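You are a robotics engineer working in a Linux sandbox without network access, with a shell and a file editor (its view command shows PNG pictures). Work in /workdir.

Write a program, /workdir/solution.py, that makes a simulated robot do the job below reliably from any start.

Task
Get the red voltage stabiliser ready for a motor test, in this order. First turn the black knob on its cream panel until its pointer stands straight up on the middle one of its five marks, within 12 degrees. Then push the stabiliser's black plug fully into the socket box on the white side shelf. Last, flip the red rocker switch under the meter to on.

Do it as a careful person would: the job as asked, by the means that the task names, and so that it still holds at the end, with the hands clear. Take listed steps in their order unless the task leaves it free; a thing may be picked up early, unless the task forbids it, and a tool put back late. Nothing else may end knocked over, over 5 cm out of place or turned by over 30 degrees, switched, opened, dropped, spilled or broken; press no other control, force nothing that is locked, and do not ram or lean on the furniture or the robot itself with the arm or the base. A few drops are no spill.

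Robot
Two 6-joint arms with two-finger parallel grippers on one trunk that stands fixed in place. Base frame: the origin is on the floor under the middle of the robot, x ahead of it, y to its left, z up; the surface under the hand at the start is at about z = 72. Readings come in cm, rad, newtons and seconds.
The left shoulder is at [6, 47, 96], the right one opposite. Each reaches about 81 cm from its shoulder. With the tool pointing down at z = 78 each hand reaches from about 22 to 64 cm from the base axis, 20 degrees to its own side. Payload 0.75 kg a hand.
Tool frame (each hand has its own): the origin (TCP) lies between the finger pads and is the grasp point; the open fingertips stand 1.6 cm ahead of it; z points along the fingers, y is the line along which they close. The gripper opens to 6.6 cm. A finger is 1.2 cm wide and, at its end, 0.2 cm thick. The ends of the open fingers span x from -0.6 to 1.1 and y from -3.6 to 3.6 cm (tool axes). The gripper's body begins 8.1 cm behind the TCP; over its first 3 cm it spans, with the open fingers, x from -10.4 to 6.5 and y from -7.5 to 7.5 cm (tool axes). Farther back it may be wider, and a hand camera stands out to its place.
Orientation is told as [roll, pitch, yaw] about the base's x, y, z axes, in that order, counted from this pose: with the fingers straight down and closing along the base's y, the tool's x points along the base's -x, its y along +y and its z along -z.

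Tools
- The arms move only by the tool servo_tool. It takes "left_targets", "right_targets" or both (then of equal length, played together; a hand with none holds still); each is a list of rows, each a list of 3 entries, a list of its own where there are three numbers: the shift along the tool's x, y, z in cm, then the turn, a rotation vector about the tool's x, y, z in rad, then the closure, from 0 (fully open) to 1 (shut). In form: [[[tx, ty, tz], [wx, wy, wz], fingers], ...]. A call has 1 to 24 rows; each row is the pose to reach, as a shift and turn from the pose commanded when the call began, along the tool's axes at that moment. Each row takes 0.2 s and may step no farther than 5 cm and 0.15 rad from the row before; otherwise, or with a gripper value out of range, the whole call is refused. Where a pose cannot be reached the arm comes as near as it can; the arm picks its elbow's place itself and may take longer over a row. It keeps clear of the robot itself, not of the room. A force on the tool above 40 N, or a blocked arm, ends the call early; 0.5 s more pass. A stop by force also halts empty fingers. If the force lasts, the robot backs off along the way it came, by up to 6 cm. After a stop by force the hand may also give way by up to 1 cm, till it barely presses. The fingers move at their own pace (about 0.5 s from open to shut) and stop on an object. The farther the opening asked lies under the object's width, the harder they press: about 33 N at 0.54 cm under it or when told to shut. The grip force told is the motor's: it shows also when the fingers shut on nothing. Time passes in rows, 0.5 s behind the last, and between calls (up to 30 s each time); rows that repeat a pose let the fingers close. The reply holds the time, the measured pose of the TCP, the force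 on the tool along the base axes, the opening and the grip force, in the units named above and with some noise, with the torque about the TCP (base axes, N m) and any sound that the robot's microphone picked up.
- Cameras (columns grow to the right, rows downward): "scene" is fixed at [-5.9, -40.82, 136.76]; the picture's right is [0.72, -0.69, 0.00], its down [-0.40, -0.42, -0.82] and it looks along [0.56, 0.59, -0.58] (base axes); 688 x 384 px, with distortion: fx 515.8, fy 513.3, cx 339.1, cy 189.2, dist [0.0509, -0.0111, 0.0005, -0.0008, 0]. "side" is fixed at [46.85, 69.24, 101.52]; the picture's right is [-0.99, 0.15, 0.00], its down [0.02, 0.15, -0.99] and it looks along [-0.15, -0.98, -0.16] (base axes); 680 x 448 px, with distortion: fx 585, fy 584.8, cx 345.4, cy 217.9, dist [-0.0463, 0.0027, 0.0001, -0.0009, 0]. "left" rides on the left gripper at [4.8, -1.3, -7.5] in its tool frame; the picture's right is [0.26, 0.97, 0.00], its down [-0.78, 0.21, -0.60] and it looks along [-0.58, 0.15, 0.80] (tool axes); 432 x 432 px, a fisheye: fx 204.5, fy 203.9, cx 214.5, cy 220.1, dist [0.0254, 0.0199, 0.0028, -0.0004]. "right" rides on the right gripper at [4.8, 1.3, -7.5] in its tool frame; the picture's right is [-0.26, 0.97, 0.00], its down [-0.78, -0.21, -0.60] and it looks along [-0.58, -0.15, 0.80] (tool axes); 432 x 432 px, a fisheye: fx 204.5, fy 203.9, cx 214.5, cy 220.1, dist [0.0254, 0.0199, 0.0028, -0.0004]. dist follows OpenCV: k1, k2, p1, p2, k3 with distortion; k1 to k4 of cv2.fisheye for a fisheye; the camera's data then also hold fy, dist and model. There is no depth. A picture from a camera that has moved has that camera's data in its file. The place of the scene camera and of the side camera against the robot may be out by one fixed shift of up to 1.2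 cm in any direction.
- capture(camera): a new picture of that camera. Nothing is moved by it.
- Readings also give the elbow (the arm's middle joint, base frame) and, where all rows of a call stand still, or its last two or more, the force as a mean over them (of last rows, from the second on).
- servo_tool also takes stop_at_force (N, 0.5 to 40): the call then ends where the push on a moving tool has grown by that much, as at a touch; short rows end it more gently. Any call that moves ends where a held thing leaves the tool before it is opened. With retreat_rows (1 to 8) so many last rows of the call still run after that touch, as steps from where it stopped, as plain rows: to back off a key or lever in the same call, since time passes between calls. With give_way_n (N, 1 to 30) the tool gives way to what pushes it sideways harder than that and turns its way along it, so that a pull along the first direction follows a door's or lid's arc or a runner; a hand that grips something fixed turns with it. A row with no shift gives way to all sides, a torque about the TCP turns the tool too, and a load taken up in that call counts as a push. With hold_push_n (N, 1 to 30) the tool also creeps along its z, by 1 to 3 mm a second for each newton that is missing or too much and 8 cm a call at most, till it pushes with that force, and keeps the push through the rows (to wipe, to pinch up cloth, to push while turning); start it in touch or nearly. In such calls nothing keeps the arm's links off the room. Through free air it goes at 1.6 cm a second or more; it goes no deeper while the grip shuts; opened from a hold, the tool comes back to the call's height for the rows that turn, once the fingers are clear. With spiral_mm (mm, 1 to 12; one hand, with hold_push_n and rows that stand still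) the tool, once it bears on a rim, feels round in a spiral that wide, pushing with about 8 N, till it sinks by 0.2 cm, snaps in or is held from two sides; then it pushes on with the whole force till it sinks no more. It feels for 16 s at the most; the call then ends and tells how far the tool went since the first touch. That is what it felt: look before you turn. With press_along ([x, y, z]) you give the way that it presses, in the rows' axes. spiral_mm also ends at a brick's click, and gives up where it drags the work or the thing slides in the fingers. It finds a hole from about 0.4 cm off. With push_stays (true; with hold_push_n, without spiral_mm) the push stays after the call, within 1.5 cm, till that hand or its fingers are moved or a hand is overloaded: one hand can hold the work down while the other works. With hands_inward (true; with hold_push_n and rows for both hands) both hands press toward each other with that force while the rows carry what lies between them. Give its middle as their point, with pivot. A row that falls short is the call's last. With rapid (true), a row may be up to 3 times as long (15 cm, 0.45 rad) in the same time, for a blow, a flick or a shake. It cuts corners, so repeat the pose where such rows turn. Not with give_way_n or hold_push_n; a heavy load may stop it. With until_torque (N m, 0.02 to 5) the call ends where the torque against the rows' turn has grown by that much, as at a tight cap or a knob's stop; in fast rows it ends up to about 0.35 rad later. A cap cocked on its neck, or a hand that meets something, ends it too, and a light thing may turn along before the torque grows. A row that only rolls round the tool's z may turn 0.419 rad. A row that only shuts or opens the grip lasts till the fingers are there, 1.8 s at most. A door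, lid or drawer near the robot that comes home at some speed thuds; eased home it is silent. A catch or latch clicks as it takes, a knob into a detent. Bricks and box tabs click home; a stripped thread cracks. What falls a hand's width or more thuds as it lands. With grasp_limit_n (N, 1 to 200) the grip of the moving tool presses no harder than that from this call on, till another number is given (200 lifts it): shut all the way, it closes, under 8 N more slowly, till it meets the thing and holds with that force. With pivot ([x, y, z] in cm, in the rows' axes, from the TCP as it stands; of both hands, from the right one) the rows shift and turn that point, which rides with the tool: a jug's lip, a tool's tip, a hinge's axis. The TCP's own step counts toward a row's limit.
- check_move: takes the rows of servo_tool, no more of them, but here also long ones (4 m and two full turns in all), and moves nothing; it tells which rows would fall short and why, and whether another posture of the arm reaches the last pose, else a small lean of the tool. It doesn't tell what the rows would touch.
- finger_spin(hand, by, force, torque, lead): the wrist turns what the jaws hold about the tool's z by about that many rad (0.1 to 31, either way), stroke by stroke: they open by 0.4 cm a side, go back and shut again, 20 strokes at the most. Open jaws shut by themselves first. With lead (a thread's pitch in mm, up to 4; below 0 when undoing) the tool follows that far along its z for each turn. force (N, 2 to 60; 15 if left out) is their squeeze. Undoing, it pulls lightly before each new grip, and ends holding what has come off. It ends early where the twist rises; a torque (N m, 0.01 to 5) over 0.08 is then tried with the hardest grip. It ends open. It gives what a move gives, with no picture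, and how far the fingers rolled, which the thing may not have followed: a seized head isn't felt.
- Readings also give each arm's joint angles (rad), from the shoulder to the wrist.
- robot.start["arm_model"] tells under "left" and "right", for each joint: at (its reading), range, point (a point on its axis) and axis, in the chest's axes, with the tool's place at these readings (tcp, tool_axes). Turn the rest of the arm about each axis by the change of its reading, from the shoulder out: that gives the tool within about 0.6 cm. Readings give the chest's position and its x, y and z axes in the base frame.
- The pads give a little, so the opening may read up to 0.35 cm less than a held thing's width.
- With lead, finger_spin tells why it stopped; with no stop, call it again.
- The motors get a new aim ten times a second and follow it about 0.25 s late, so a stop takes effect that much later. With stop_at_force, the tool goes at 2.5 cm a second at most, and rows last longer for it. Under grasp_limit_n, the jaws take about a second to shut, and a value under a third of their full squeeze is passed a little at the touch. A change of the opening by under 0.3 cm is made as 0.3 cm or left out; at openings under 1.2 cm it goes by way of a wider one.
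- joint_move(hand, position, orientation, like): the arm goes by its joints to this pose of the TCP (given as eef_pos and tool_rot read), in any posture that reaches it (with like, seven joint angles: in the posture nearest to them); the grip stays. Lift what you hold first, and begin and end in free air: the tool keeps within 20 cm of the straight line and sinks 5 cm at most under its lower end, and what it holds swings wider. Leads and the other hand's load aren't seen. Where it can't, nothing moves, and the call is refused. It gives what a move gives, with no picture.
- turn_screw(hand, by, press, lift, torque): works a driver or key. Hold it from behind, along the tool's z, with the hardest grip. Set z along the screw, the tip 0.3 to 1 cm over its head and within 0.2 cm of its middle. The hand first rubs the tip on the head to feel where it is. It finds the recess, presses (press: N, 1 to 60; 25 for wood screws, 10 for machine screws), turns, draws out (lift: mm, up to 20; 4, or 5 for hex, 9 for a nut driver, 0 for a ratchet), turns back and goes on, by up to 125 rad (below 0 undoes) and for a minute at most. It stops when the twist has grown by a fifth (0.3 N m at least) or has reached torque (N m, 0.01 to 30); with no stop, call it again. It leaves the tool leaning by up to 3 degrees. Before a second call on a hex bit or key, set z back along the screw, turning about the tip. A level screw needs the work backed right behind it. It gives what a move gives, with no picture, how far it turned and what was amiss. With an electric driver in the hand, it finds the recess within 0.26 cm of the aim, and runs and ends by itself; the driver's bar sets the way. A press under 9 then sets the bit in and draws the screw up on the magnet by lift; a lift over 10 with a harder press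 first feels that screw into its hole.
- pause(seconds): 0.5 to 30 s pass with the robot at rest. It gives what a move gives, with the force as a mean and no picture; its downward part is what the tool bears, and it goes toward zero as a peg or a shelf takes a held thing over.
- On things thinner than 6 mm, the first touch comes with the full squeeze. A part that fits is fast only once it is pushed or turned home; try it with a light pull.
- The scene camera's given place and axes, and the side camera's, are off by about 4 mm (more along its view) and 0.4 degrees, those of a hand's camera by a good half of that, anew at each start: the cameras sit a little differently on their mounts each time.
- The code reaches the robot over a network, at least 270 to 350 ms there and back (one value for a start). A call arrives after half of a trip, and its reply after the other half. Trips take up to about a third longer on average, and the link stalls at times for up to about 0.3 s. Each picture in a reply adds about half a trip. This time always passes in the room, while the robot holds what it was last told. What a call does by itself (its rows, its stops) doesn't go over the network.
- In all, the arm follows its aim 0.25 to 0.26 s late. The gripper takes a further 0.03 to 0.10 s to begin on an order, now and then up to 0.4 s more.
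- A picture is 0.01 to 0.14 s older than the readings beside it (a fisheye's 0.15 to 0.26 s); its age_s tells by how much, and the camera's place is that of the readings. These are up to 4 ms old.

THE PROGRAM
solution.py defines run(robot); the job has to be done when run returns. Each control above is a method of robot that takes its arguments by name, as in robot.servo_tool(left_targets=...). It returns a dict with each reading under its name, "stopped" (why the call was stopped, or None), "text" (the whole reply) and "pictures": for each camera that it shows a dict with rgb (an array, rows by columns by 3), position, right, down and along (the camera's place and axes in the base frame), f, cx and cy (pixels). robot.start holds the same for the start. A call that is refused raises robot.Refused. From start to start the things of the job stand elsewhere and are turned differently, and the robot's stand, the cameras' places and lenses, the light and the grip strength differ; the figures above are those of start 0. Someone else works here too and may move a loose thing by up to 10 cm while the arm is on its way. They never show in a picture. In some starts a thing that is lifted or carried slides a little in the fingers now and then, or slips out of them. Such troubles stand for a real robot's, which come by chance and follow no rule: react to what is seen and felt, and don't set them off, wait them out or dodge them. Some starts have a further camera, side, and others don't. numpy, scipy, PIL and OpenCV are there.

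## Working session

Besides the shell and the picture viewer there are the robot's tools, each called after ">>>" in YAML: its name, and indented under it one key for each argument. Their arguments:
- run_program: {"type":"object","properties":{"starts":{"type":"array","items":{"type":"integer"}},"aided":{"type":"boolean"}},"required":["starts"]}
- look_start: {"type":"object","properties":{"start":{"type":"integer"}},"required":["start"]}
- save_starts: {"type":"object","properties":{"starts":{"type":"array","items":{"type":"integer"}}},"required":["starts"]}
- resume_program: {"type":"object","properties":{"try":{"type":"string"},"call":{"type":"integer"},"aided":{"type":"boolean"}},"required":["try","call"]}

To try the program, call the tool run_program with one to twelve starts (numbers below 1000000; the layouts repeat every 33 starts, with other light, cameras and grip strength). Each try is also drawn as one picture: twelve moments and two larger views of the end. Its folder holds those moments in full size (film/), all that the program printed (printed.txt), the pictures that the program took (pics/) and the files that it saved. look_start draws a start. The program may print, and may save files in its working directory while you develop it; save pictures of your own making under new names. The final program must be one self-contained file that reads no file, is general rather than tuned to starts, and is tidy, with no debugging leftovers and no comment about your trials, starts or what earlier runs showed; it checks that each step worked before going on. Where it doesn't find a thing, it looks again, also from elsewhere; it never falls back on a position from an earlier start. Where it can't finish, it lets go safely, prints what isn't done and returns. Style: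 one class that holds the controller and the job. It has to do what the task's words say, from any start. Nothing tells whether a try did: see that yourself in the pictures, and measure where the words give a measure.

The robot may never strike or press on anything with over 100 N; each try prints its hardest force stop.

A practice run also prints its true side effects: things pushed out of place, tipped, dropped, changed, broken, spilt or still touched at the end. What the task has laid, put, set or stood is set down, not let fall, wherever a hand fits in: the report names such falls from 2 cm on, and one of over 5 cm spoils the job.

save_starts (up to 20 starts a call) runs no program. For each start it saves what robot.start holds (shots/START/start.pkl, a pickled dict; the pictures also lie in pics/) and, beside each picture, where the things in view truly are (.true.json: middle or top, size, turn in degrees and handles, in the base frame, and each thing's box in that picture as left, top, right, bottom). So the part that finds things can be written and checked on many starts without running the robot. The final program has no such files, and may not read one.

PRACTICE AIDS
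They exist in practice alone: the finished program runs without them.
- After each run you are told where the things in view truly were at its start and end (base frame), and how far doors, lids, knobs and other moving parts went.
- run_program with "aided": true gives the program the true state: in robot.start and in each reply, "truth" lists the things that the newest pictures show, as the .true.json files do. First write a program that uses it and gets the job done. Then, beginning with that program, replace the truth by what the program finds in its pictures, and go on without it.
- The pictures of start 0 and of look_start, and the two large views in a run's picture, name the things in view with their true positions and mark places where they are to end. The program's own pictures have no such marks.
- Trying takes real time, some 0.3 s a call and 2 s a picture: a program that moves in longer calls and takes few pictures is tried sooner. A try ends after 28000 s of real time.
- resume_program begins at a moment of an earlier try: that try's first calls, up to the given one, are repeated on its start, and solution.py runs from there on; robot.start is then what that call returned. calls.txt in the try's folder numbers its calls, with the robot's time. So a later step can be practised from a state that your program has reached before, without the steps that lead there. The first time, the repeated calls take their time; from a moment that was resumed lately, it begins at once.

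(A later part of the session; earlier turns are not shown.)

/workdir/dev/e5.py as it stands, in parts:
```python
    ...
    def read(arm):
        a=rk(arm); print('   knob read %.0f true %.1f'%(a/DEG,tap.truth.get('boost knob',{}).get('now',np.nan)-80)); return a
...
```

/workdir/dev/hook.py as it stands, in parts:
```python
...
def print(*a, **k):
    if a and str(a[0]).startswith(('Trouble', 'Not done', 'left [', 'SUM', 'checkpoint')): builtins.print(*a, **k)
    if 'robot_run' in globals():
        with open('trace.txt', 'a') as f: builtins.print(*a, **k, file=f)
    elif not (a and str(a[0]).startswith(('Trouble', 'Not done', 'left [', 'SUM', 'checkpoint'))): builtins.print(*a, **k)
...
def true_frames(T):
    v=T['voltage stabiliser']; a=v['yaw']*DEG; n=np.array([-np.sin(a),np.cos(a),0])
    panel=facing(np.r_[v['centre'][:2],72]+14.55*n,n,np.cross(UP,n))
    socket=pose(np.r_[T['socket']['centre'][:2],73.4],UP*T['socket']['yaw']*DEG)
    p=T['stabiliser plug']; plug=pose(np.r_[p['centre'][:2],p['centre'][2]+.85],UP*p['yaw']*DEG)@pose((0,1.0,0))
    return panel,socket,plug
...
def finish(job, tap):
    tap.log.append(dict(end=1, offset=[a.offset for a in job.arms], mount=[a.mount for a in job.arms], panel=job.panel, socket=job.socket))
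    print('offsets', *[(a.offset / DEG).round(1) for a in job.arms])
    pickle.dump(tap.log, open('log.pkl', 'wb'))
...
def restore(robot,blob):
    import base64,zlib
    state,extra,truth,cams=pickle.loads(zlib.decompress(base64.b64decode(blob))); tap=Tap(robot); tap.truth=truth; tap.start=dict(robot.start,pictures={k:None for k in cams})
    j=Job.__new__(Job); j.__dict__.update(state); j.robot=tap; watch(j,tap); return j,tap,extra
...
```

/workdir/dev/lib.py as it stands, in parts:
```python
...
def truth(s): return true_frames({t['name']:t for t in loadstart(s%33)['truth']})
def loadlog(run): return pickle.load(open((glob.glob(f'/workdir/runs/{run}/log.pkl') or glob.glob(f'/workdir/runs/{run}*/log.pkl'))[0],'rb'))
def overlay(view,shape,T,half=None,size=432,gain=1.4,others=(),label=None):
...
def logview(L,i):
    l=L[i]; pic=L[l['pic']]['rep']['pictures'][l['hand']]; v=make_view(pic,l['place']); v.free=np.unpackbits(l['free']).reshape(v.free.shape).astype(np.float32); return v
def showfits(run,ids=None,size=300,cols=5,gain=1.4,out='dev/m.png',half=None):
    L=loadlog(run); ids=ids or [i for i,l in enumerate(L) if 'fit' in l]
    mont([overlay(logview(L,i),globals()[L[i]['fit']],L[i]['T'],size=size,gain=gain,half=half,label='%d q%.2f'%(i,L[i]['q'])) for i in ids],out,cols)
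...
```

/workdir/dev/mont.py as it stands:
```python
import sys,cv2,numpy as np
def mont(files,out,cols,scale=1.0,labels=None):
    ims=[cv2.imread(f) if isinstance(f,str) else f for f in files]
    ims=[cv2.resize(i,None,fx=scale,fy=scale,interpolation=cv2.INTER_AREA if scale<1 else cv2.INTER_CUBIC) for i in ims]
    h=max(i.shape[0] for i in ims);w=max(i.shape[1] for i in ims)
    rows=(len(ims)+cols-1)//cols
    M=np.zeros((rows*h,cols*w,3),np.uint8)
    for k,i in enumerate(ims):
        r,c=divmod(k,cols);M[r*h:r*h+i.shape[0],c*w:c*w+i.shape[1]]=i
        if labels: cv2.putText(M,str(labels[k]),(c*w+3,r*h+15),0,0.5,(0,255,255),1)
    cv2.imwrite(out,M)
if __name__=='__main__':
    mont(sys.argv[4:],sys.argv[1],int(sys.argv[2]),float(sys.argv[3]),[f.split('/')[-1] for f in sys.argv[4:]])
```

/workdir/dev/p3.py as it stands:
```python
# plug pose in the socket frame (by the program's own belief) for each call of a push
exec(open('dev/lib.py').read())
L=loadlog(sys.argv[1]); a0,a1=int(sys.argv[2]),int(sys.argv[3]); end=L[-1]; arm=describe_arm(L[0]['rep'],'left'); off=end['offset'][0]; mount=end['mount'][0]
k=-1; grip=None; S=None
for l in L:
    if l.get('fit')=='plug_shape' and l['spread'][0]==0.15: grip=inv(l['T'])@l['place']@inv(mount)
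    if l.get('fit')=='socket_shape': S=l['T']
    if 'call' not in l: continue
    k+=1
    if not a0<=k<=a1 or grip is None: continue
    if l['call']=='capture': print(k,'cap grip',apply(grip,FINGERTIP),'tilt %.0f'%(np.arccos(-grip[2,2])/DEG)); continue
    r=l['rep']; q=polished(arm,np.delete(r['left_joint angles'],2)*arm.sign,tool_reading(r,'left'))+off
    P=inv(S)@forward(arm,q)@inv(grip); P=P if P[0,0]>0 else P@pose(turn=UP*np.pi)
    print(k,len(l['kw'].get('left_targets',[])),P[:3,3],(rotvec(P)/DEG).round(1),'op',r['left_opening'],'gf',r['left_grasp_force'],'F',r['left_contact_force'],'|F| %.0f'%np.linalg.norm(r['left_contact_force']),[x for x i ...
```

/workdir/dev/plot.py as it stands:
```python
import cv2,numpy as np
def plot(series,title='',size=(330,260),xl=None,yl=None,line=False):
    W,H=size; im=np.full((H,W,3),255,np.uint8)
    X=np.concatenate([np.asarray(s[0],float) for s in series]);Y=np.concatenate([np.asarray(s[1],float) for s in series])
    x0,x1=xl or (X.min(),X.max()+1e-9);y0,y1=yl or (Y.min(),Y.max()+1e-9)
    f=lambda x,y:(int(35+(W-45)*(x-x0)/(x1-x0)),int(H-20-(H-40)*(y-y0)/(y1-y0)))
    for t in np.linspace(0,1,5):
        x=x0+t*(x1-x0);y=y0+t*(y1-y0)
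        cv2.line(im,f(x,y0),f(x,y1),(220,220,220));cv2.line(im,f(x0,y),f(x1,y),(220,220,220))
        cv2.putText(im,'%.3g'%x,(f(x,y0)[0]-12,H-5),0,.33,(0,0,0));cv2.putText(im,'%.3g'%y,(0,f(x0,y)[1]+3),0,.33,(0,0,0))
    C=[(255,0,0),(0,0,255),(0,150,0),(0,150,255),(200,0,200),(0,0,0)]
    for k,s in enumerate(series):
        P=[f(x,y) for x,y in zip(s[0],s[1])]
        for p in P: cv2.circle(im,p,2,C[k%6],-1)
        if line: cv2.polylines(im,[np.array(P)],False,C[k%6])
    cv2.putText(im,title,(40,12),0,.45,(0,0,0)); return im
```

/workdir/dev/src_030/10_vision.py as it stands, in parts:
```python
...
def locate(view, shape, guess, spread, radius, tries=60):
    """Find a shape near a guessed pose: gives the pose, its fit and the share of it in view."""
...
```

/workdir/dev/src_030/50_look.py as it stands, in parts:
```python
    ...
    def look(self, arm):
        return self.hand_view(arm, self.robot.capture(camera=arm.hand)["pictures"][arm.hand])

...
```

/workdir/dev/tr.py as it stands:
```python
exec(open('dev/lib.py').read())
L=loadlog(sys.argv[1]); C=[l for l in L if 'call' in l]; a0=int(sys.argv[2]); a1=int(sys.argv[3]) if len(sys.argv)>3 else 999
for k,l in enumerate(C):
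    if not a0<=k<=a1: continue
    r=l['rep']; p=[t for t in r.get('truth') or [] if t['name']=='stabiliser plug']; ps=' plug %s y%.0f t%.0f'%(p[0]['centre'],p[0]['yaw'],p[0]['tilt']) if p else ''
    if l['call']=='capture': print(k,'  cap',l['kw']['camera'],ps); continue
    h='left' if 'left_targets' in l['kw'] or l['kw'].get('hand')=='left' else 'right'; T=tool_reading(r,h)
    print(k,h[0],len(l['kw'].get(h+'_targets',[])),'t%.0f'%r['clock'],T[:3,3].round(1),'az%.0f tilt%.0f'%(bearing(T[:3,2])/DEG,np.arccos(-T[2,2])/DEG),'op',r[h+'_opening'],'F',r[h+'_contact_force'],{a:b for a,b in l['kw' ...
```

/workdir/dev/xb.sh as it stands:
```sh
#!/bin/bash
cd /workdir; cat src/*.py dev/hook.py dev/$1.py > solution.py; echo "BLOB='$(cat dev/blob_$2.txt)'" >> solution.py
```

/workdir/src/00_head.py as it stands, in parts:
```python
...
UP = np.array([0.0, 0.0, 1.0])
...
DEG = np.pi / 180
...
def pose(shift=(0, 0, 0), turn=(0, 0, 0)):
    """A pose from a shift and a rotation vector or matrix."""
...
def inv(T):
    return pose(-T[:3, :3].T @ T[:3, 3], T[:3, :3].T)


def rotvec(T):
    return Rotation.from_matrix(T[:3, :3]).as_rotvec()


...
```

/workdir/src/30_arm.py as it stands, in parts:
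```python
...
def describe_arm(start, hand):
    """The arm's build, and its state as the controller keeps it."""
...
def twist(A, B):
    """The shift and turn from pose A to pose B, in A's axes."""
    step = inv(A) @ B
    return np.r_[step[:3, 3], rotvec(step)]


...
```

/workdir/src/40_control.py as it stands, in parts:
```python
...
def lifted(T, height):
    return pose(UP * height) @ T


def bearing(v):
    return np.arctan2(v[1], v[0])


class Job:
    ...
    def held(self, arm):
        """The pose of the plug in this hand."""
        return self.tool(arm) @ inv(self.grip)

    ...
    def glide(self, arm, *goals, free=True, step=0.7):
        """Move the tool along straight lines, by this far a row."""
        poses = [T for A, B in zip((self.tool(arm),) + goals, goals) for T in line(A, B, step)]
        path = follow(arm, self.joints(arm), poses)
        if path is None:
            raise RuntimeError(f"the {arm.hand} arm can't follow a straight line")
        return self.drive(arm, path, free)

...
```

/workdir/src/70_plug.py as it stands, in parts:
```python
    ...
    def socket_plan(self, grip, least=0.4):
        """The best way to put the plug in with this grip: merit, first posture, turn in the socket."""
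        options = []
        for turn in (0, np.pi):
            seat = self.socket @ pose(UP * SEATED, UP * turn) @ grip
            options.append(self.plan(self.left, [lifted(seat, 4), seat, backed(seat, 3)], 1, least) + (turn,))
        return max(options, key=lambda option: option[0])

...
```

```bash
cd /workdir && grep -v 'panel q' runs/037_start215/trace.txt | cut -c1-120 | head -150
```

```text
> survey call 0
> set_knob call 2
> turn_knob left 0.72 call 7
> turn_knob left 0.7 call 17
> plug_in call 28
   fit#40 socket q=0.77 moved [-2.63 -1.49  0.02] [-0.6 -0.7 -0.4]
   fit#43 socket q=0.86 moved [-0.1  -0.02  0.06] [-0.2  0.4 -0.3]
> find_plug left call 34
   fit#46 plug q=0.89 moved [0.01 0.01 0.01] [-0.8  0.5 -0.2]
> confirm_plug left call 36
   fit#51 plug q=0.89 moved [0.   0.01 0.01] [-0.2  0.1  0. ]
   fit#52 plug q=0.83 moved [0.08 0.11 0.01] [-0.   0.8 -2.5]
   fit#53 plug q=0.73 moved [ 0.01  0.03 -0.04] [-2.7 -1.3 -1.4]
   fit#54 plug q=0.69 moved [-0.11 -0.17  0.09] [2.4 1.1 0.7]
> restand_plug call 40
> take_plug left 6.6 call 43
   fit#61 plug q=0.74 moved [-0.04 -0.09 -0.12] [-0.4 -3.   2.3]
   fit#64 plug q=0.77 moved [ 0.   -0.02  0.04] [-0.1 -0.5 -0.1]
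> stand_plug left call 51
> plug_in call 58
> find_plug left call 60
   fit#79 plug q=0.91 moved [-0.04 -0.07 -0.05] [-8.   0.8 -2.7]
   fit#80 plug q=0.51 moved [-2.12 -0.1   0.37] [ 3.8  1.2 19.7]
   fit#81 plug q=0.42 moved [0.08 0.03 0.  ] [ 1.3 -0.7  4.3]
   fit#82 plug q=0.81 moved [0.01 0.03 0.1 ] [ 4.4 -0.7  0.2]
   fit#83 plug q=0.54 moved [ 0.3  -0.06 -0.56] [ 4.1 -1.8 -5.1]
   fit#84 plug q=0.53 moved [0.01 0.   0.03] [ 1.  -0.3  0.1]
   fit#85 plug q=0.74 moved [-0.  0.  0.] [-0.3 -0.  -0.2]
   fit#86 plug q=0.68 moved [-0.01 -0.21  0.03] [-0.3 -0.4  7.2]
   fit#87 plug q=0.29 moved [ 1.44  0.06 -0.13] [-7.7  0.2 -8.4]
> confirm_plug left call 62
   fit#90 plug q=0.89 moved [-0.   -0.   -0.01] [-0.1  0.2 -0. ]
   fit#91 plug q=0.83 moved [0.2  0.01 0.04] [ 0.8 -6.1  2.9]
   fit#92 plug q=0.67 moved [-0.02 -0.01  0.04] [-0.6 -0.3  1.5]
   fit#93 plug q=0.69 moved [-0.18  0.01  0.03] [0.2 4.8 1. ]
> take_plug left call 64
   fit#96 plug q=0.76 moved [-0.26  0.04 -0.26] [-2.5  5.9 -1.2]
   fit#100 plug q=0.68 moved [ 0.01 -0.08  0.06] [ 1.2 -0.9 -1. ]
   fit#105 plug q=0.68 moved [-0.12  0.16 -0.08] [4. 0. 0.]
   fit#106 plug q=0.68 moved [-0.12  0.17 -0.09] [4. 0. 0.]
   [call 74 servo_tool stopped: stopped in row 10 (left hand): the held thing left the tool; the commanded pose is now t
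Trouble: the plug has slipped out of the fingers
> survey call 78
> plug_in call 78
> find_plug left call 80
   fit#116 plug q=0.64 moved [0.08 0.06 0.09] [-4.9  1.1  0.6]
   fit#117 plug q=0.61 moved [-0.05  0.13  0.11] [-4.7 -0.8  3.1]
   fit#118 plug q=0.42 moved [-0.01  0.01 -0.01] [-0.7  0.8  0.2]
   fit#119 plug q=0.86 moved [0.18 0.3  0.97] [ 4.5  1.8 -2.2]
   fit#120 plug q=0.50 moved [-0.09 -0.02 -0.02] [-0.4 -2.4 -1.9]
   fit#121 plug q=0.50 moved [-0.93  0.87  0.09] [-1.1 -1.   8. ]
   fit#122 plug q=0.54 moved [-0.01  0.04  0.17] [-6.5  1.8  0.4]
   fit#123 plug q=0.32 moved [-1.52  1.03  0.69] [ -3.    0.2 -15.2]
> confirm_plug left call 82
   fit#126 plug q=0.88 moved [-0.01  0.03  0.12] [0.  1.3 0.3]
   fit#127 plug q=0.82 moved [-0.2   0.04 -0.05] [-2.5 -1.   2. ]
   fit#128 plug q=0.65 moved [-0.   -0.03  0.14] [ 0.2 -0.2  0.9]
   fit#129 plug q=0.69 moved [ 0.26 -0.08 -0.  ] [4.9 0.9 2.2]
> take_plug left call 84
   fit#134 plug q=0.70 moved [ 0.21  0.08 -0.34] [ 2.4  0.3 -4.3]
   fit#138 plug q=0.66 moved [ 0.02 -0.29  0.23] [-3.2  1.7  2.5]
   fit#143 plug q=0.58 moved [-0.21  0.22 -0.14] [ 2.3  0.  -1.2]
   fit#144 plug q=0.58 moved [-0.22  0.23 -0.15] [ 2.3  0.1 -1.1]
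   fit#151 plug q=0.71 moved [-0.17  0.18 -0.1 ] [13.1  0.2 -0.6]
   fit#152 socket q=0.79 moved [-0.07  0.02  0.02] [ 0.3 -0.2 -0.3]
   fit#157 plug q=0.79 moved [-0.19  0.01 -0.02] [ 0.5  0.3 -0.4]
   fit#158 socket q=0.77 moved [0.02 0.04 0.04] [ 0.2 -0.1 -0. ]
> push_plug left call 105
   fit#176 plug q=0.76 moved [-0.19 -0.02  0.01] [ 0.4  0.2 -0.3]
   fit#177 socket q=0.75 moved [-0.02  0.03  0.07] [ 0.1  0.  -0.1]
   fit#180 plug q=0.74 moved [-0.18 -0.03  0.02] [-0.6  0.2 -0.2]
   fit#181 socket q=0.69 moved [-0.03  0.05  0.02] [ 0.1  0.  -0.1]
> clear_face left 1.5 call 124
> push_plug left call 124
   fit#198 plug q=0.75 moved [-0.17 -0.01  0.01] [-0.1  0.5 -0.1]
   fit#199 socket q=0.72 moved [0.01 0.03 0.04] [ 0.  0. -0.]
   fit#204 plug q=0.74 moved [-0.19 -0.03  0.03] [-0.1  1.1  0.4]
   fit#205 socket q=0.68 moved [ 0.01 -0.04  0.01] [ 0.1 -0.2 -0.1]
> clear_face left 1.5 call 144
> push_plug left call 144
   fit#226 plug q=0.71 moved [-0.19  0.01 -0.01] [1.3 0.6 0.1]
   fit#227 socket q=0.72 moved [ 0.02 -0.   -0.  ] [ 0.2 -0.1  0. ]
   fit#230 plug q=0.72 moved [-0.19 -0.02  0.02] [-0.5  0.9  0.5]
   fit#231 socket q=0.69 moved [0.06 0.28 0.35] [-0.1 -0.2  0.2]
   fit#234 plug q=0.74 moved [-0.1   0.06 -0.04] [-0.9 -0.5 -1.6]
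   fit#235 socket q=0.72 moved [-0.01  0.03 -0.02] [ 0.2 -0.   0.1]
> clear_face left call 168
> push_plug left call 168
   fit#252 plug q=0.75 moved [-0.16 -0.03  0.03] [ 0.3  0.5 -0.2]
   fit#253 socket q=0.78 moved [-0.02 -0.02  0.  ] [ 0.2 -0.1  0.1]
   fit#256 plug q=0.75 moved [-0.17 -0.03  0.02] [-0.4  0.9  0.5]
   fit#257 socket q=0.72 moved [-0.    0.05 -0.03] [ 0.1 -0.1  0.2]
> clear_face left 1.5 call 186
> push_plug left call 186
Trouble: the plug doesn't go home
> stand_plug left call 201
> survey call 209
> plug_in call 209
> find_plug left call 211
   fit#285 plug q=0.58 moved [-0.05  0.09  0.05] [ 1.2 -2.3  6.1]
   fit#286 plug q=0.55 moved [-0.03 -0.06 -0.06] [ 0.3 -0.9 -0.2]
   fit#287 plug q=0.53 moved [-0.1  -0.18 -0.34] [ 3.  -3.2 14.3]
   fit#288 plug q=0.62 moved [ 0.01 -0.03 -0.04] [ 0.4  1.  -0.8]
   fit#289 plug q=0.59 moved [-0.31 -0.04 -0.3 ] [-2.5 -0.5 -8. ]
   fit#290 plug q=0.52 moved [0.   0.03 0.03] [ 0.2 -0.6  0.3]
   fit#291 plug q=0.60 moved [0.1  0.07 0.17] [-1.9  0.4 -0.3]
   fit#292 plug q=0.45 moved [-0.26 -0.2  -0.01] [-3.3 -3.3 -3.2]
   fit#293 plug q=0.51 moved [-0.16 -0.06  0.03] [-5.2  0.   0.3]
   fit#294 plug q=0.42 moved [ 0.71 -0.02 -0.14] [1.  0.  6.1]
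> confirm_plug left call 213
   fit#297 plug q=0.62 moved [ 0.   -0.01 -0.01] [-0.4  0.3  0.3]
   fit#298 plug q=0.43 moved [ 1.18  0.   -1.1 ] [-0.5  1.9 10.9]
   fit#299 plug q=0.55 moved [ 0.02 -0.25  0.36] [-1.5  0.9  6.9]
   fit#300 plug q=0.38 moved [-0.82 -0.26 -0.85] [3.1 2.3 6.5]
> confirm_plug left call 215
   fit#303 plug q=0.60 moved [0.04 0.02 0.16] [-0.4  0.2  0.4]
   fit#304 plug q=0.52 moved [-0.93 -0.47 -0.24] [ -3.4   0.8 -16.9]
   fit#305 plug q=0.54 moved [ 0.16  0.09 -0.24] [ 1.3 -1.8 -7.3]
   fit#306 plug q=0.54 moved [0.99 0.3  0.27] [  0.2   1.7 -22.1]
   fit#309 plug q=0.60 moved [ 0.01 -0.01 -0.02] [1.5 3.1 0.2]
   fit#310 plug q=0.49 moved [-0.63  1.85 -0.81] [-5.   0.9  6.9]
   fit#311 plug q=0.48 moved [-0.09  0.01 -0.08] [  4.8   0.2 -14.5]
   fit#312 plug q=0.52 moved [-0.01 -0.01 -0.12] [-0.3 -0.6  1.2]
   fit#313 plug q=0.54 moved [-0.07 -0.   -0.03] [-2.1  0.3  0.2]
   fit#314 plug q=0.51 moved [-0.    0.    0.01] [-0.5  0.   0.2]
> confirm_plug left call 219
   fit#317 plug q=0.61 moved [0.03 0.01 0.  ] [ 0.2  1.3 -0.5]
   fit#318 plug q=0.40 moved [-1.29 -0.59 -0.65] [ 6.1 -1.7 -6. ]
   fit#319 plug q=0.50 moved [-0.03  0.06 -0.04] [-6.1 -1.5  1.2]
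   fit#320 plug q=0.36 moved [ 1.38  0.12 -0.44] [4.8 0.8 6.5]
   fit#323 plug q=0.55 moved [ 0.75  1.66 -1.46] [ 3.5 -1.9 -0.2]
   fit#324 plug q=0.43 moved [0.11 0.   0.38] [ 4.6 -1.5 -6.6]
   fit#325 plug q=0.38 moved [-0. -0. -0.] [ 0.1 -0.4 -0. ]
   fit#326 plug q=0.56 moved [-0.02 -0.17 -0.07] [ 1.3 -1.2 -0.3]
   fit#327 plug q=0.44 moved [-0.49  0.06 -1.79] [-16.    0.8  -6.1]
   fit#328 plug q=0.42 moved [ 0.   -0.   -0.04] [-0.3 -0.3  0.2]
> confirm_plug left call 223
> confirm_plug left call 223
   fit#331 plug q=0.56 moved [ 2.35 -2.38  1.68] [-2.2  0.6  6.2]
   fit#332 plug q=0.70 moved [-0.01  0.01 -0.01] [-1.6 -0.1  0.2]
   fit#333 plug q=0.59 moved [-0.    0.02  0.04] [-0.6 -0.3  0. ]
   fit#334 plug q=0.53 moved [-1.43  0.06  0.04] [0.3 1.  0.5]
   fit#335 plug q=0.72 moved [-1.57 -0.01 -0.12] [ 1.1 -0.7  1.4]
   fit#336 plug q=0.62 moved [0.02 0.01 0.02] [-7.8 -0.2  0.4]
   fit#337 plug q=0.66 moved [ 0.22  0.29 -0.06] [-2.4 -0.6 -9.7]
> confirm_plug left call 225
   fit#340 plug q=0.72 moved [-0.03  0.02 -0.05] [ 1.7 -0.7  0.8]
   fit#341 plug q=0.53 moved [ 0.28  2.3  -0.13] [14.   1.8 10.9]
   fit#342 plug q=0.65 moved [-0.21  1.94 -0.03] [ 3.5  1.1 14.2]
   fit#343 plug q=0.58 moved [-1.01 -0.85  0.47] [ 1.7 -2.  -1.1]
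```

View /workdir/runs/037_start215/film.png

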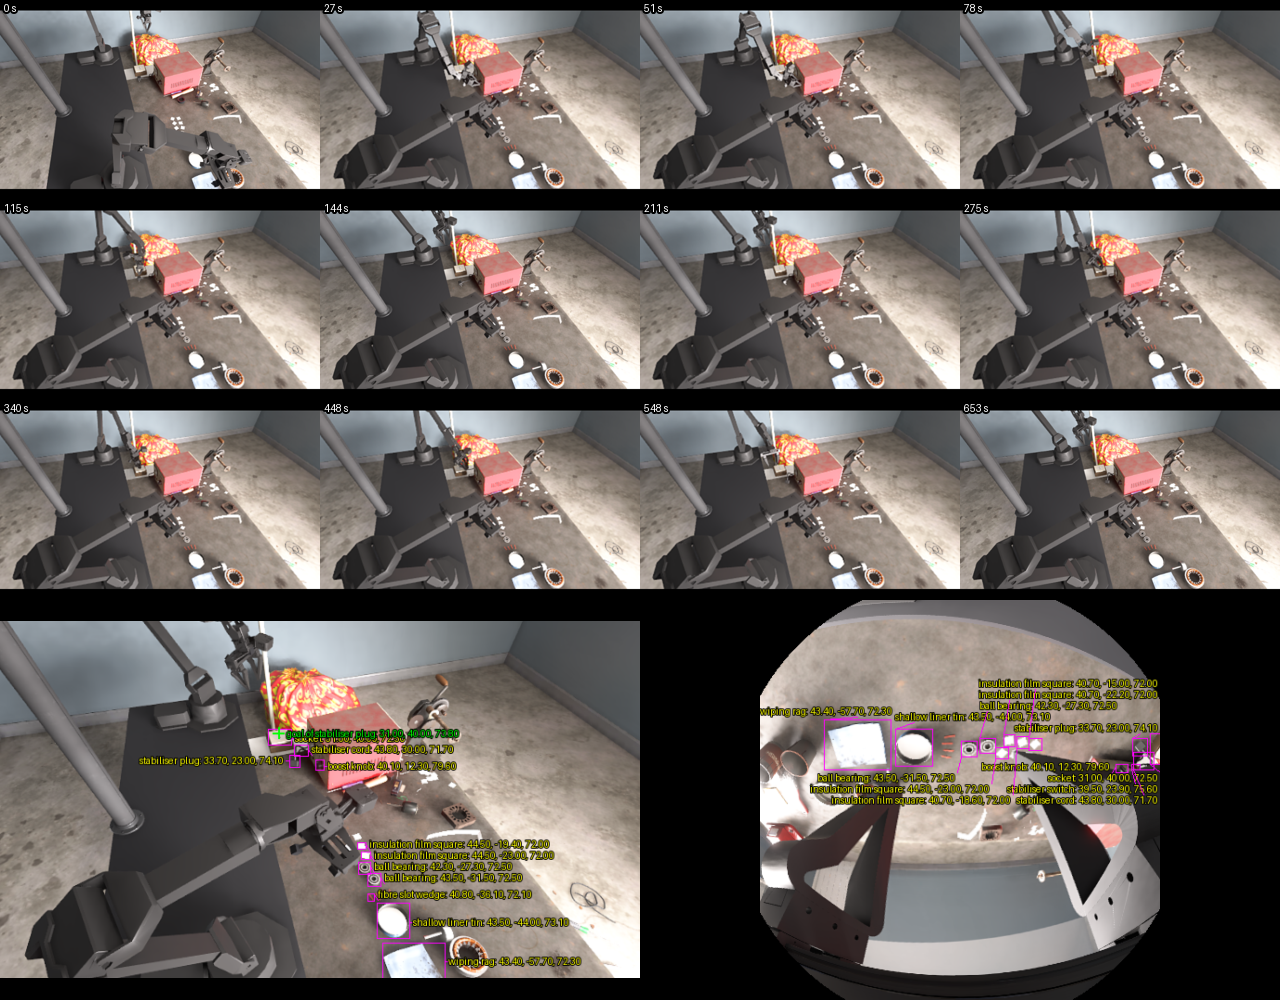

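```bash
cd /workdir && grep capture runs/037_start215/calls.txt | awk '{printf "%s ",$1}'; echo; python dev/tr.py 037_start215 64 78 | cut -c1-200; python dev/p3.py 037_start215 94 124 | cut -c1-150; python - <<'EOF'
exec(open('dev/lib.py').read())
L=loadlog('037_start215')
ids=[i for i,l in enumerate(L) if l.get('fit')=='plug_shape' and i in (61,64,91,96,100,106,127,134,138,144,151,157,176,198,226)]
showfits('037_start215',ids,size=300,cols=5,gain=1.8,half=90)
EOF
```

```text
4 6 7 9 17 19 27 29 30 32 34 36 40 46 48 59 60 62 64 66 69 73 79 80 82 84 88 91 95 101 105 122 124 140 144 164 166 168 184 186 210 211 213 215 217 219 221 223 225 227 229 233 235 239 241 243 245 247 249 251 253 
64   cap left 
65 l 19 t181 [29.6 20.7 80.5] az161 tilt25 op 6.6 F [-11.1, 10.8, 1.5]   
66   cap left 
67 l 7 t185 [28.3 20.7 78.1] az172 tilt22 op 6.6 F [11.9, -9.4, -6.2]   
68 l 3 t186 [28.1 20.8 78.1] az172 tilt22 op 6.6 F [0.6, -2.1, 3.0]   
69   cap left 
70 l 6 t190 [27.4 21.  75.9] az168 tilt23 op 6.6 F [-6.3, 6.4, 5.9]   
71 l 4 t192 [27.4 20.9 75.8] az168 tilt23 op 3.3 F [-0.1, 2.2, 5.4]   
72 l 7 t194 [27.3 21.  78.6] az169 tilt23 op 3.3 F [9.2, -10.8, -9.4]   
73   cap left 
74 l 23 t200 [28.  18.1 81.9] az-113 tilt26 op 0.0 F [2.6, 0.1, 1.4]   stopped in row 10 (left hand): the held thing left the tool; the comma
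75 l 3 t201 [27.9 18.1 81.9] az-114 tilt26 op 0.0 F [-2.3, 1.0, -8.8]   
76 l 4 t203 [27.9 18.1 81.9] az-113 tilt26 op 6.6 F [1.2, -1.8, -7.3]   
77 l 8 t206 [28.8 19.9 85.8] az-111 tilt26 op 6.6 F [-3.3, -0.3, -10.7]   
78 l 20 t211 [ 23.9  33.1 103.7] az-29 tilt14 op 6.6 F [8.4, -3.7, 2.0]   
94 6 [-19.11   0.38   4.16] [-14.3  21.   21.4] op 3.33 gf 27.8 F [9.5, -6.1, -10.2] |F| 15  
95 cap grip [ 0.12  0.81 -0.14] tilt 31
96 24 [-6.03 -0.65  5.14] [ -9.6  -7.5 -48.7] op 3.29 gf 27.1 F [10.1, -0.1, -14.0] |F| 17  
97 13 [-0.21 -0.1   5.47] [-0.2 -0.2  0.2] op 3.3 gf 26.4 F [-3.8, -3.3, -5.1] |F| 7  
98 4 [-0.14 -0.29  4.45] [-0.4 -0.2 -0.2] op 3.3 gf 27.2 F [-3.4, -0.1, 6.8] |F| 8  
99 3 [-0.09 -0.27  4.43] [-0.3 -0.3 -0.1] op 3.3 gf 26.3 F [1.4, -3.0, 2.7] |F| 4  
100 3 [-0.07 -0.24  4.41] [-0.2 -0.3 -0.1] op 3.3 gf 26.9 F [-1.6, 0.6, 3.4] |F| 4  
101 cap grip [0.2  0.81 0.09] tilt 33
102 7 [0.1  0.01 3.42] [-0.2 -0.   0.6] op 3.3 gf 26.9 F [-9.8, 1.7, 3.5] |F| 11  
103 3 [0.08 0.08 3.48] [ 0.  -0.1  0.6] op 3.3 gf 27.0 F [2.6, 3.4, -3.6] |F| 6  
104 3 [-0.21 -0.12  3.6 ] [-0.2  0.   0.7] op 3.3 gf 26.7 F [-0.1, 2.9, -2.5] |F| 4  
105 cap grip [0.17 0.66 0.04] tilt 20
106 4 [-0.01 -0.15  2.8 ] [-0.3 -0.1 -0.2] op 3.3 gf 26.9 F [0.5, -2.9, 0.0] |F| 3  
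107 4 [-0.03 -0.02  1.86] [-0.   0.  -0.1] op 3.3 gf 27.2 F [-0.2, -2.8, 1.2] |F| 3  
108 3 [0.06 0.05 1.2 ] [ 0.7 -0.2  0.2] op 3.3 gf 26.5 F [-7.9, 5.2, 4.6] |F| 11  
109 3 [0.01 0.09 1.13] [ 1.1 -0.2  0.4] op 3.3 gf 26.9 F [-7.4, 1.5, 3.7] |F| 8  
110 3 [0.11 0.17 0.99] [ 1.2 -0.3  0.1] op 3.3 gf 27.3 F [1.8, -2.2, 0.1] |F| 3  
111 3 [0.17 0.3  0.87] [ 1.5 -0.3  0.8] op 3.3 gf 26.8 F [-0.7, 2.4, 2.3] |F| 3  
112 3 [ 0.13 -0.24  1.28] [-0.6 -0.1  0.1] op 3.3 gf 27.6 F [11.0, -2.4, -4.3] |F| 12  
113 3 [ 0.19 -0.16  1.23] [-0.9  0.2 -0. ] op 3.3 gf 27.2 F [6.2, 0.1, 0.8] |F| 6  
114 3 [ 0.12 -0.21  1.2 ] [-0.8  0.2  0.8] op 3.3 gf 26.6 F [-3.9, 9.4, 7.1] |F| 12  
115 3 [ 0.12 -0.25  1.13] [-0.5 -0.   0.8] op 3.3 gf 26.8 F [-10.4, 8.1, 7.5] |F| 15  
116 3 [ 0.14 -0.31  1.08] [-0.3  0.1  0.6] op 3.3 gf 26.5 F [-17.1, 5.9, 13.2] |F| 22  
117 3 [ 0.14 -0.41  1.09] [-0.4  0.1 -0.9] op 3.3 gf 26.8 F [-3.6, -2.9, 1.2] |F| 5  
118 3 [ 0.23 -0.24  1.27] [-0.4  0.7  1.6] op 3.3 gf 26.7 F [12.8, -5.2, -6.5] |F| 15  
119 9 [ 0.29 -0.04  3.7 ] [0.  0.8 1.9] op 3.3 gf 26.3 F [5.7, -0.3, -5.0] |F| 8  
120 4 [ 0.08 -0.03  4.19] [0.  0.1 0.6] op 3.3 gf 27.4 F [1.5, 3.2, -4.4] |F| 6  
121 3 [-0.02 -0.12  4.34] [-0.3  0.   0.6] op 3.3 gf 26.6 F [3.2, 2.9, -4.1] |F| 6  
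122 cap grip [0.19 0.65 0.05] tilt 19
123 3 [ 0.07 -0.07  3.57] [-0.1 -0.1 -0.2] op 3.3 gf 26.5 F [-8.1, 1.3, 4.2] |F| 9  
124 cap grip [0.18 0.67 0.03] tilt 19
```

View /workdir/dev/m.png

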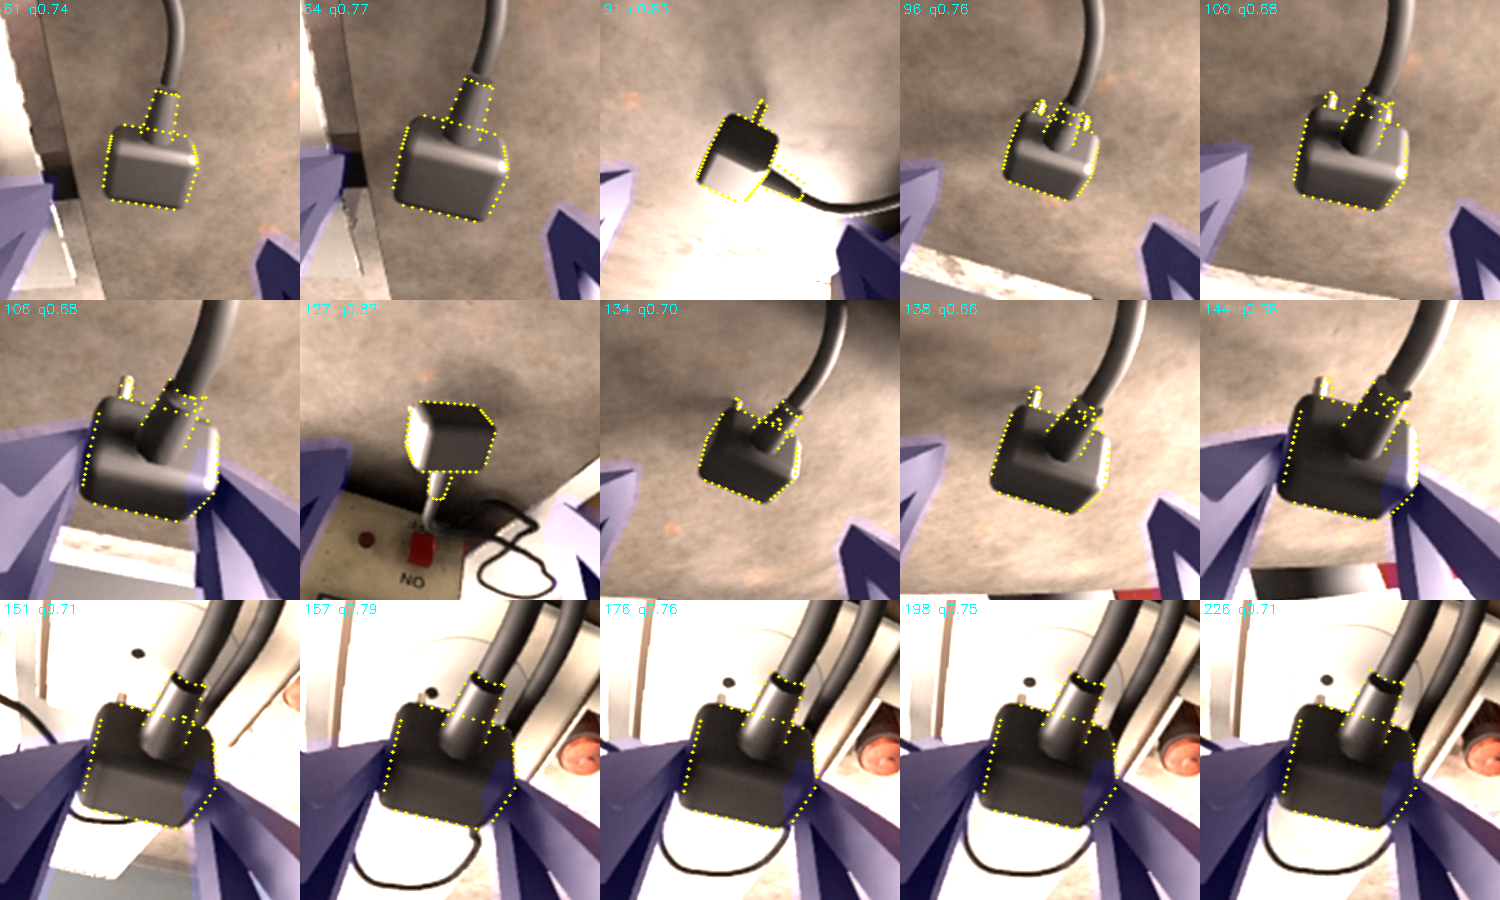

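```bash
cd /workdir && cat > dev/h1.py <<'EOF'
exec(open('dev/lib.py').read())
L=loadlog('037_start215'); mount=L[-1]['mount'][0]; arm=describe_arm(L[0]['rep'],'left')
print('mount diff',(mount@inv(arm.told_mount))[:3,3])
ims=[]
for i in (106,144,157,198):
    l=L[i]; v=logview(L,i); tool=l['place']@inv(mount)
    print(i,'q',round(l['q'],2),'plug in tool',(inv(tool)@l['T'])[:3,3],'guess',(inv(tool)@l['guess'])[:3,3])
    ims.append(overlay(v,plug_shape,l['T'],size=380,gain=1.8,half=60,label='%d old'%i))
    for spread,r in (((0.5,0.8,0.8,0.4,0.1,0.1),30),((0.05,0.8,0.8,0.4,0.03,0.03),30)):
        T,q,sh=locate(v,plug_shape,l['guess'],spread,r,200)
        d=twist(l['guess'],T); print('   ',round(q,2),round(sh,2),(inv(tool)@T)[:3,3],(d[3:]/DEG).round(1))
        ims.append(overlay(v,plug_shape,T,size=380,gain=1.8,half=60,label='%.2f'%q))
mont(ims,'dev/m.png',3)
EOF
python dev/h1.py
```

```text
mount diff [-0.21 -0.12  0.06]
106 q 0.68 plug in tool [0.49 0.12 1.06] guess [ 0.58 -0.    0.89]
    0.63 0.7 [0.55 0.06 0.91] [-0.1  0.5  0.6]
    0.64 0.71 [0.5  0.08 1.03] [ 3.7  0.4 -0.6]
144 q 0.58 plug in tool [0.6  0.22 1.24] guess [ 0.7  -0.    0.99]
    0.6 0.8 [0.62 0.23 1.3 ] [ 8.  -1.  -3.4]
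    0.6 0.71 [0.73 0.03 0.93] [-3.6  0.  -1.7]
157 q 0.79 plug in tool [0.5  0.19 1.43] guess [0.51 0.   1.41]
    0.78 0.74 [0.5  0.19 1.44] [ 0.5  0.4 -0.3]
    0.69 0.69 [0.57 0.1  1.3 ] [-1.1 -0.2 -1.6]
198 q 0.75 plug in tool [0.53 0.17 1.37] guess [ 0.53 -0.    1.39]
    0.74 0.71 [0.54 0.19 1.36] [-0.2  1.2  0.3]
    0.71 0.71 [0.57 0.06 1.24] [-6.7 -0.3 -1.1]
```

View /workdir/dev/m.png

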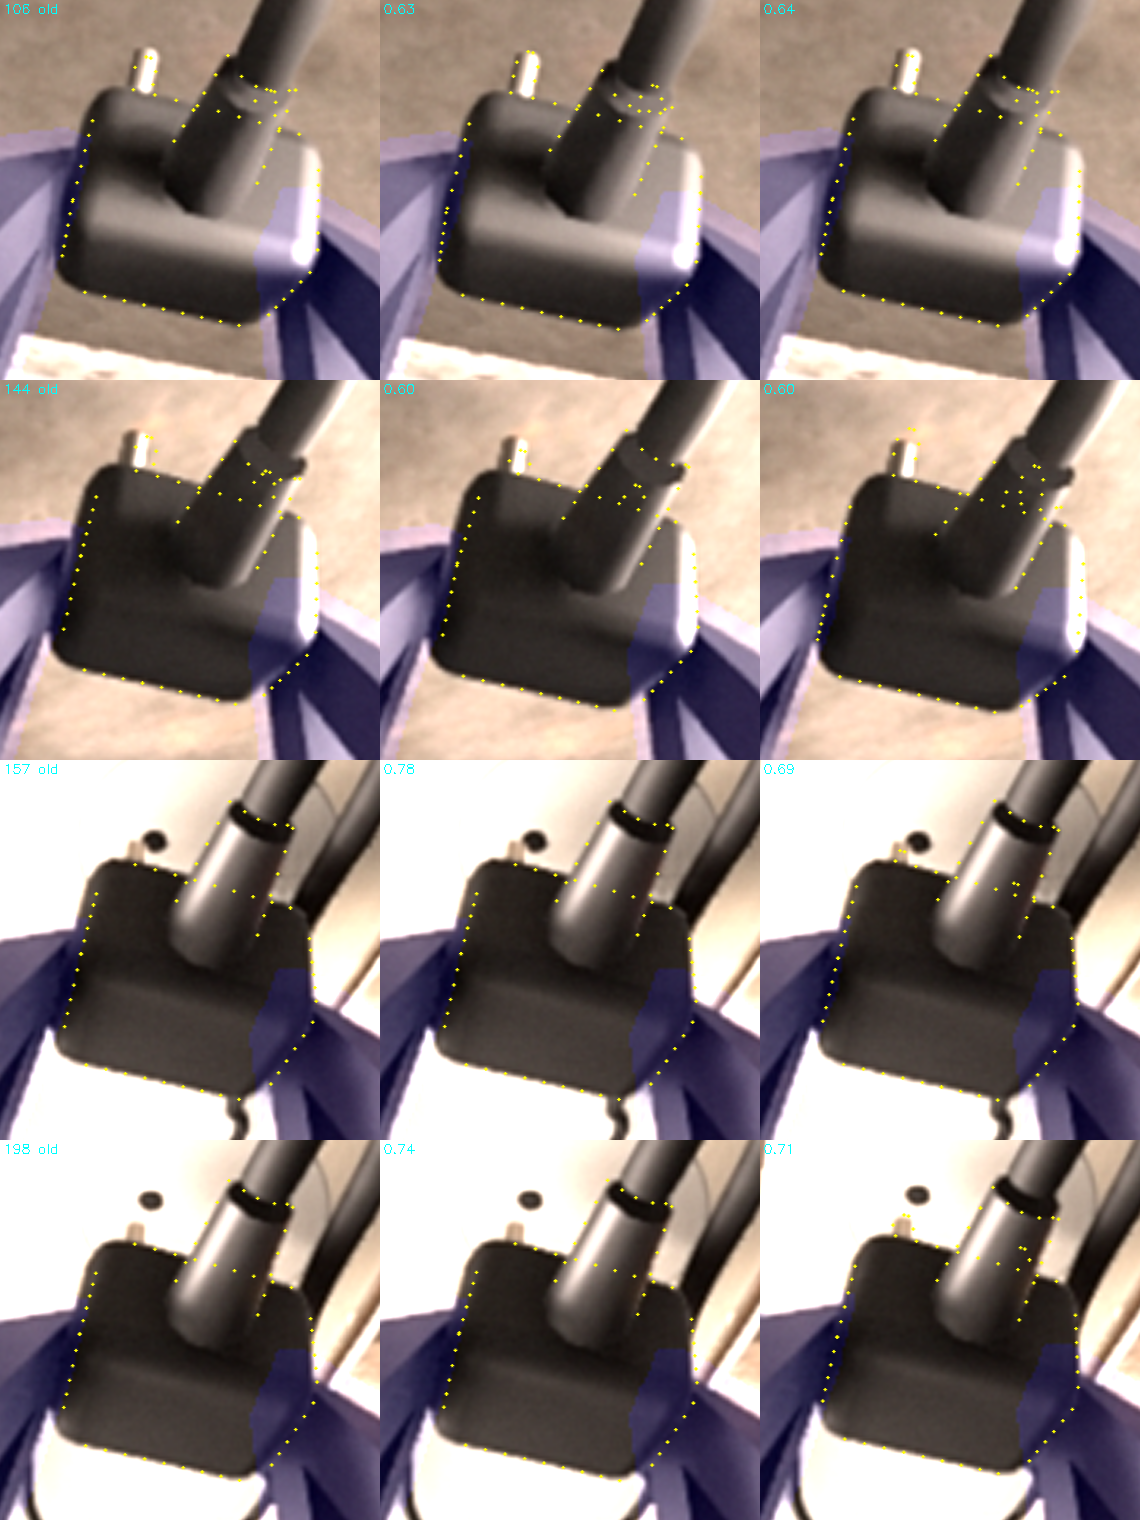

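```bash
cd /workdir && cat dev/replay.py; cat dev/w2.py; python dev/replay.py 037_start215 105 | tail -3
```

```text
# replay a logged run offline up to a call, and write the job's state as a blob for resume_program
import sys,pickle,zlib,base64,glob,os
RUN,stop=sys.argv[1],int(sys.argv[2])
src=open(f'/workdir/runs/{RUN}/solution.py').read().split('# ---- development hooks')[0]
exec(src)
C=[l for l in pickle.load(open(f'/workdir/runs/{RUN}/log.pkl','rb')) if 'call' in l]
class Halt(BaseException): pass
class R:
    class Refused(Exception): pass
    start=C[0]['rep']; k=0
    def __getattr__(self,name):
        def call(**kw):
            if self.k>=stop: raise Halt
            self.k+=1; l=C[self.k]; assert l['call']==name,(self.k,name,l['call'])
            return l['rep']
        return call
r=R(); j=Job(r)
try: j.do()
except Halt: pass
state={k:v for k,v in j.__dict__.items() if k!='robot' and not callable(v)}; state['now']={k:v for k,v in j.now.items() if k not in('pictures','truth')}
blob=base64.b64encode(zlib.compress(pickle.dumps((state,{}, {},list(r.start['pictures']))))).decode()
open(f'/workdir/dev/blob_{RUN}_{stop}.txt','w').write(blob); print(len(blob))
def run(robot):
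    tap=Tap(robot); j=Job(tap); watch(j,tap)
    push0,drive0=j.push_plug,j.drive; state={}
    def push(arm,socket):
        state['s']=socket; note()
        try: push0(arm,socket)
        finally: state.clear()
    def note():
        view=j.look(j.left); d=inv(state['s'])@j.held(j.left)
        P,S,G=true_frames(tap.truth); S=S if (S[:3,0]@state['s'][:3,0])>0 else S@pose(turn=UP*np.pi); t=inv(S)@G
        print('   est',d[:3,3],(rotvec(d)/DEG).round(1),'true',t[:3,3],'yaw %.1f tilt %d'%(bearing(t[:3,0])/DEG,tap.truth['stabiliser plug']['tilt']),'F',j.now['left_contact_force'],j.heard,'q',j.joints(j.left)[3:])
    def drive(arm,path,free=True):
        r=drive0(arm,path,free)
        if state: note()
        return r
    j.push_plug,j.drive=push,drive
    j.switch_on=lambda:setattr(j,'powered',True)
    j.set_knob=lambda:setattr(j,'knob_set',True)
    try: j.do()
    finally:
        finish(j,tap); t=open('trace.txt').read()
        print('SUM',{k:t.count('> '+k) for k in 'turn_knob find_plug confirm_plug restand_plug take_plug push_plug press_rocker'.split()})
Trouble: the plug has slipped out of the fingers
6100
```

```bash
cd /workdir && cat > dev/x3.py <<'EOF'
def run(robot):
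    j,tap,_=restore(robot,BLOB); arm=j.left; j.troubles=0
    _,q,turn=j.socket_plan(j.grip,0); socket=j.socket@pose(turn=UP*turn); drive0=j.drive
    def note():
        view=j.look(j.left); d=inv(socket)@j.held(j.left)
        P,S,G=true_frames(tap.truth); S=S if (S[:3,0]@socket[:3,0])>0 else S@pose(turn=UP*np.pi); t=inv(S)@G
        print('SUM est',d[:3,3],(rotvec(d)/DEG).round(1),'true',t[:3,3],'yaw %.1f tilt %d'%(bearing(t[:3,0])/DEG,tap.truth['stabiliser plug']['tilt']),'F',j.now['left_contact_force'],j.heard)
    def drive(arm,path,free=True):
        r=drive0(arm,path,free); note(); return r
    try:
        note(); print('SUM',tap.truth['stabiliser plug'],tap.truth['socket'])
        j.drive=drive
        for h in (2.8,2.2,1.8,1.4,1.1,.8,.5,.2):
            j.glide(arm,lifted(socket,h)@j.grip,free=False)
            if j.latched: break
    finally: finish(j,tap)
EOF
dev/xb.sh x3 037_start215_105
```

```text
(no output)
```

>>> resume_program:
  try: "037_start215"
  call: 105
  aided: true

```text
start 215: the program crashed; ended at 290 s after 1 calls; force stops 0; side effects: stabiliser plug is still touched; picture: runs/038_start215/film.png
truly, at the start (base frame, cm): boost knob middle [40.1, 12.3, 79.6], turned to 0.0 degrees (shut 0.0, open 160.0); stabiliser plug middle [28.6, 25.6, 74.0], turned 75.0 degrees; socket middle [31.0, 40.0, 72.5], turned 90.0 degrees; stabiliser switch middle [39.5, 23.9, 75.6], turned to -12.0 degrees (shut -12.0, open 12.0); wiping rag middle [43.4, -57.7, 72.3], its own corners [[49.5, -64.1, 72.3], [48.4, -51.2, 72.3], [37.6, -51.5, 72.4], [38.7, -64.4, 72.3]], 100% lying open; shallow liner tin middle [43.5, -44.0, 73.1], turned 90.0 degrees; fan rotor middle [52.6, -50.5, 74.3], turned -180.0 degrees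; rewound round stator middle [57.0, -57.0, 73.8], turned 90.0 degrees; steel varnish cup middle [43.5, -73.0, 75.1], turned 90.0 degrees; fibre slot wedge middle [42.7, -36.5, 72.1], turned 96.0 degrees; fibre slot wedge middle [40.8, -36.1, 72.1], turned 104.0 degrees; fibre slot wedge middle [44.6, -36.1, 72.1], turned 88.0 degrees; fibre slot wedge middle [46.5, -36.5, 72.1], turned 80.0 degrees; motor shell middle [58.0, -71.0, 73.4], turned 90.0 degrees; ball bearing middle [43.5, -31.5, 72.5], turned 90.0 degrees; open varnish tin middle [43.5, -84.0, 76.3], turned 90.0 degrees
truly, at the end (base frame, cm): boost knob middle [40.1, 12.3, 79.6], turned to 80.0 degrees (shut 0.0, open 160.0); stabiliser plug middle [29.9, 39.6, 76.5], turned -90.0 degrees; socket middle [31.0, 40.0, 72.5], turned 90.0 degrees; stabiliser switch middle [39.5, 23.9, 75.6], turned to -12.0 degrees (shut -12.0, open 12.0); stabiliser cord middle [39.0, 38.7, 72.6]; voltmeter needle middle [39.4, 22.9, 82.3], turned to -0.0 degrees (shut 0.0, open 90.0); voltage stabiliser middle [55.1, 17.8, 80.6], turned 95.0 degrees; fibre slot wedge middle [40.8, -36.1, 72.1], turned 104.0 degrees; shallow liner tin middle [43.5, -44.0, 73.1], turned 90.0 degrees; ball bearing middle [43.5, -31.5, 72.5], turned 90.0 degrees; ball bearing middle [42.3, -27.3, 72.5], turned 90.0 degrees; insulation film square middle [40.7, -22.2, 72.0], its own corners [[42.2, -22.8, 72.0], [41.4, -20.7, 72.0], [39.2, -21.6, 72.0], [40.0, -23.7, 72.0]], 100% lying open; insulation film square middle [44.5, -23.0, 72.0], its own corners [[45.0, -24.6, 72.0], [46.1, -22.6, 72.0], [44.0, -21.4, 72.0], [42.9, -23.4, 72.0]], 100% lying open; purple slot pick middle [47.7, 5.1, 73.0], turned -175.0 degrees; insulation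 film square middle [40.7, -18.6, 72.0], its own corners [[42.4, -18.8, 72.0], [40.9, -17.0, 72.0], [39.0, -18.4, 72.0], [40.5, -20.2, 72.0]], 100% lying open; wiping rag middle [43.4, -57.7, 72.3], its own corners [[49.5, -64.1, 72.3], [48.4, -51.2, 72.3], [37.6, -51.5, 72.4], [38.7, -64.4, 72.3]], 100% lying open
truly, parts that move: boost knob turns from 0 (shut) to 160 (open) degrees: 0 at the start, 0 to 80 on the way, 80 at the end; stabiliser switch turns from -12 (shut) to 12 (open) degrees: -12 at the start, -12 to -12 on the way, -12 at the end; lighter button slides from 0 (shut) to 4 (open) mm: -0 at the start, -0 to -0 on the way, -0 at the end; voltmeter needle turns from 0 (shut) to 90 (open) degrees: -0 at the start, -0 to -0 on the way, -0 at the end
SUM est [-0.16 -0.    3.53] [   0.6   -0.6 -179.2] true [-0.4   0.1   3.95] yaw -180.0 tilt 5 F [-0.1, 2.9, -2.5] []
SUM {'name': 'stabiliser plug', 'centre': [29.9, 39.6, 76.5], 'size': [3.4, 4.5, 4.0], 'yaw': -90.0, 'tilt': 5, 'foot_top_z': [74.3, 78.6]} {'name': 'socket', 'centre': [31.0, 40.0, 72.5], 'size': [8.4, 8.4, 1.9], 'yaw': 90.0, 'tilt': 0, 'foot_top_z': [71.6, 73.4]}
Traceback (most recent call last):
  File "solution.py", line 1644, in run
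    j.glide(arm,lifted(socket,h)@j.grip,free=False)
    ~~~~~~~^^^^^^^^^^^^^^^^^^^^^^^^^^^^^^^^^^^^^^^^
  File "solution.py", line 810, in glide
    raise RuntimeError(f"the {arm.hand} arm can't follow a straight line")
RuntimeError: the left arm can't follow a straight line
```

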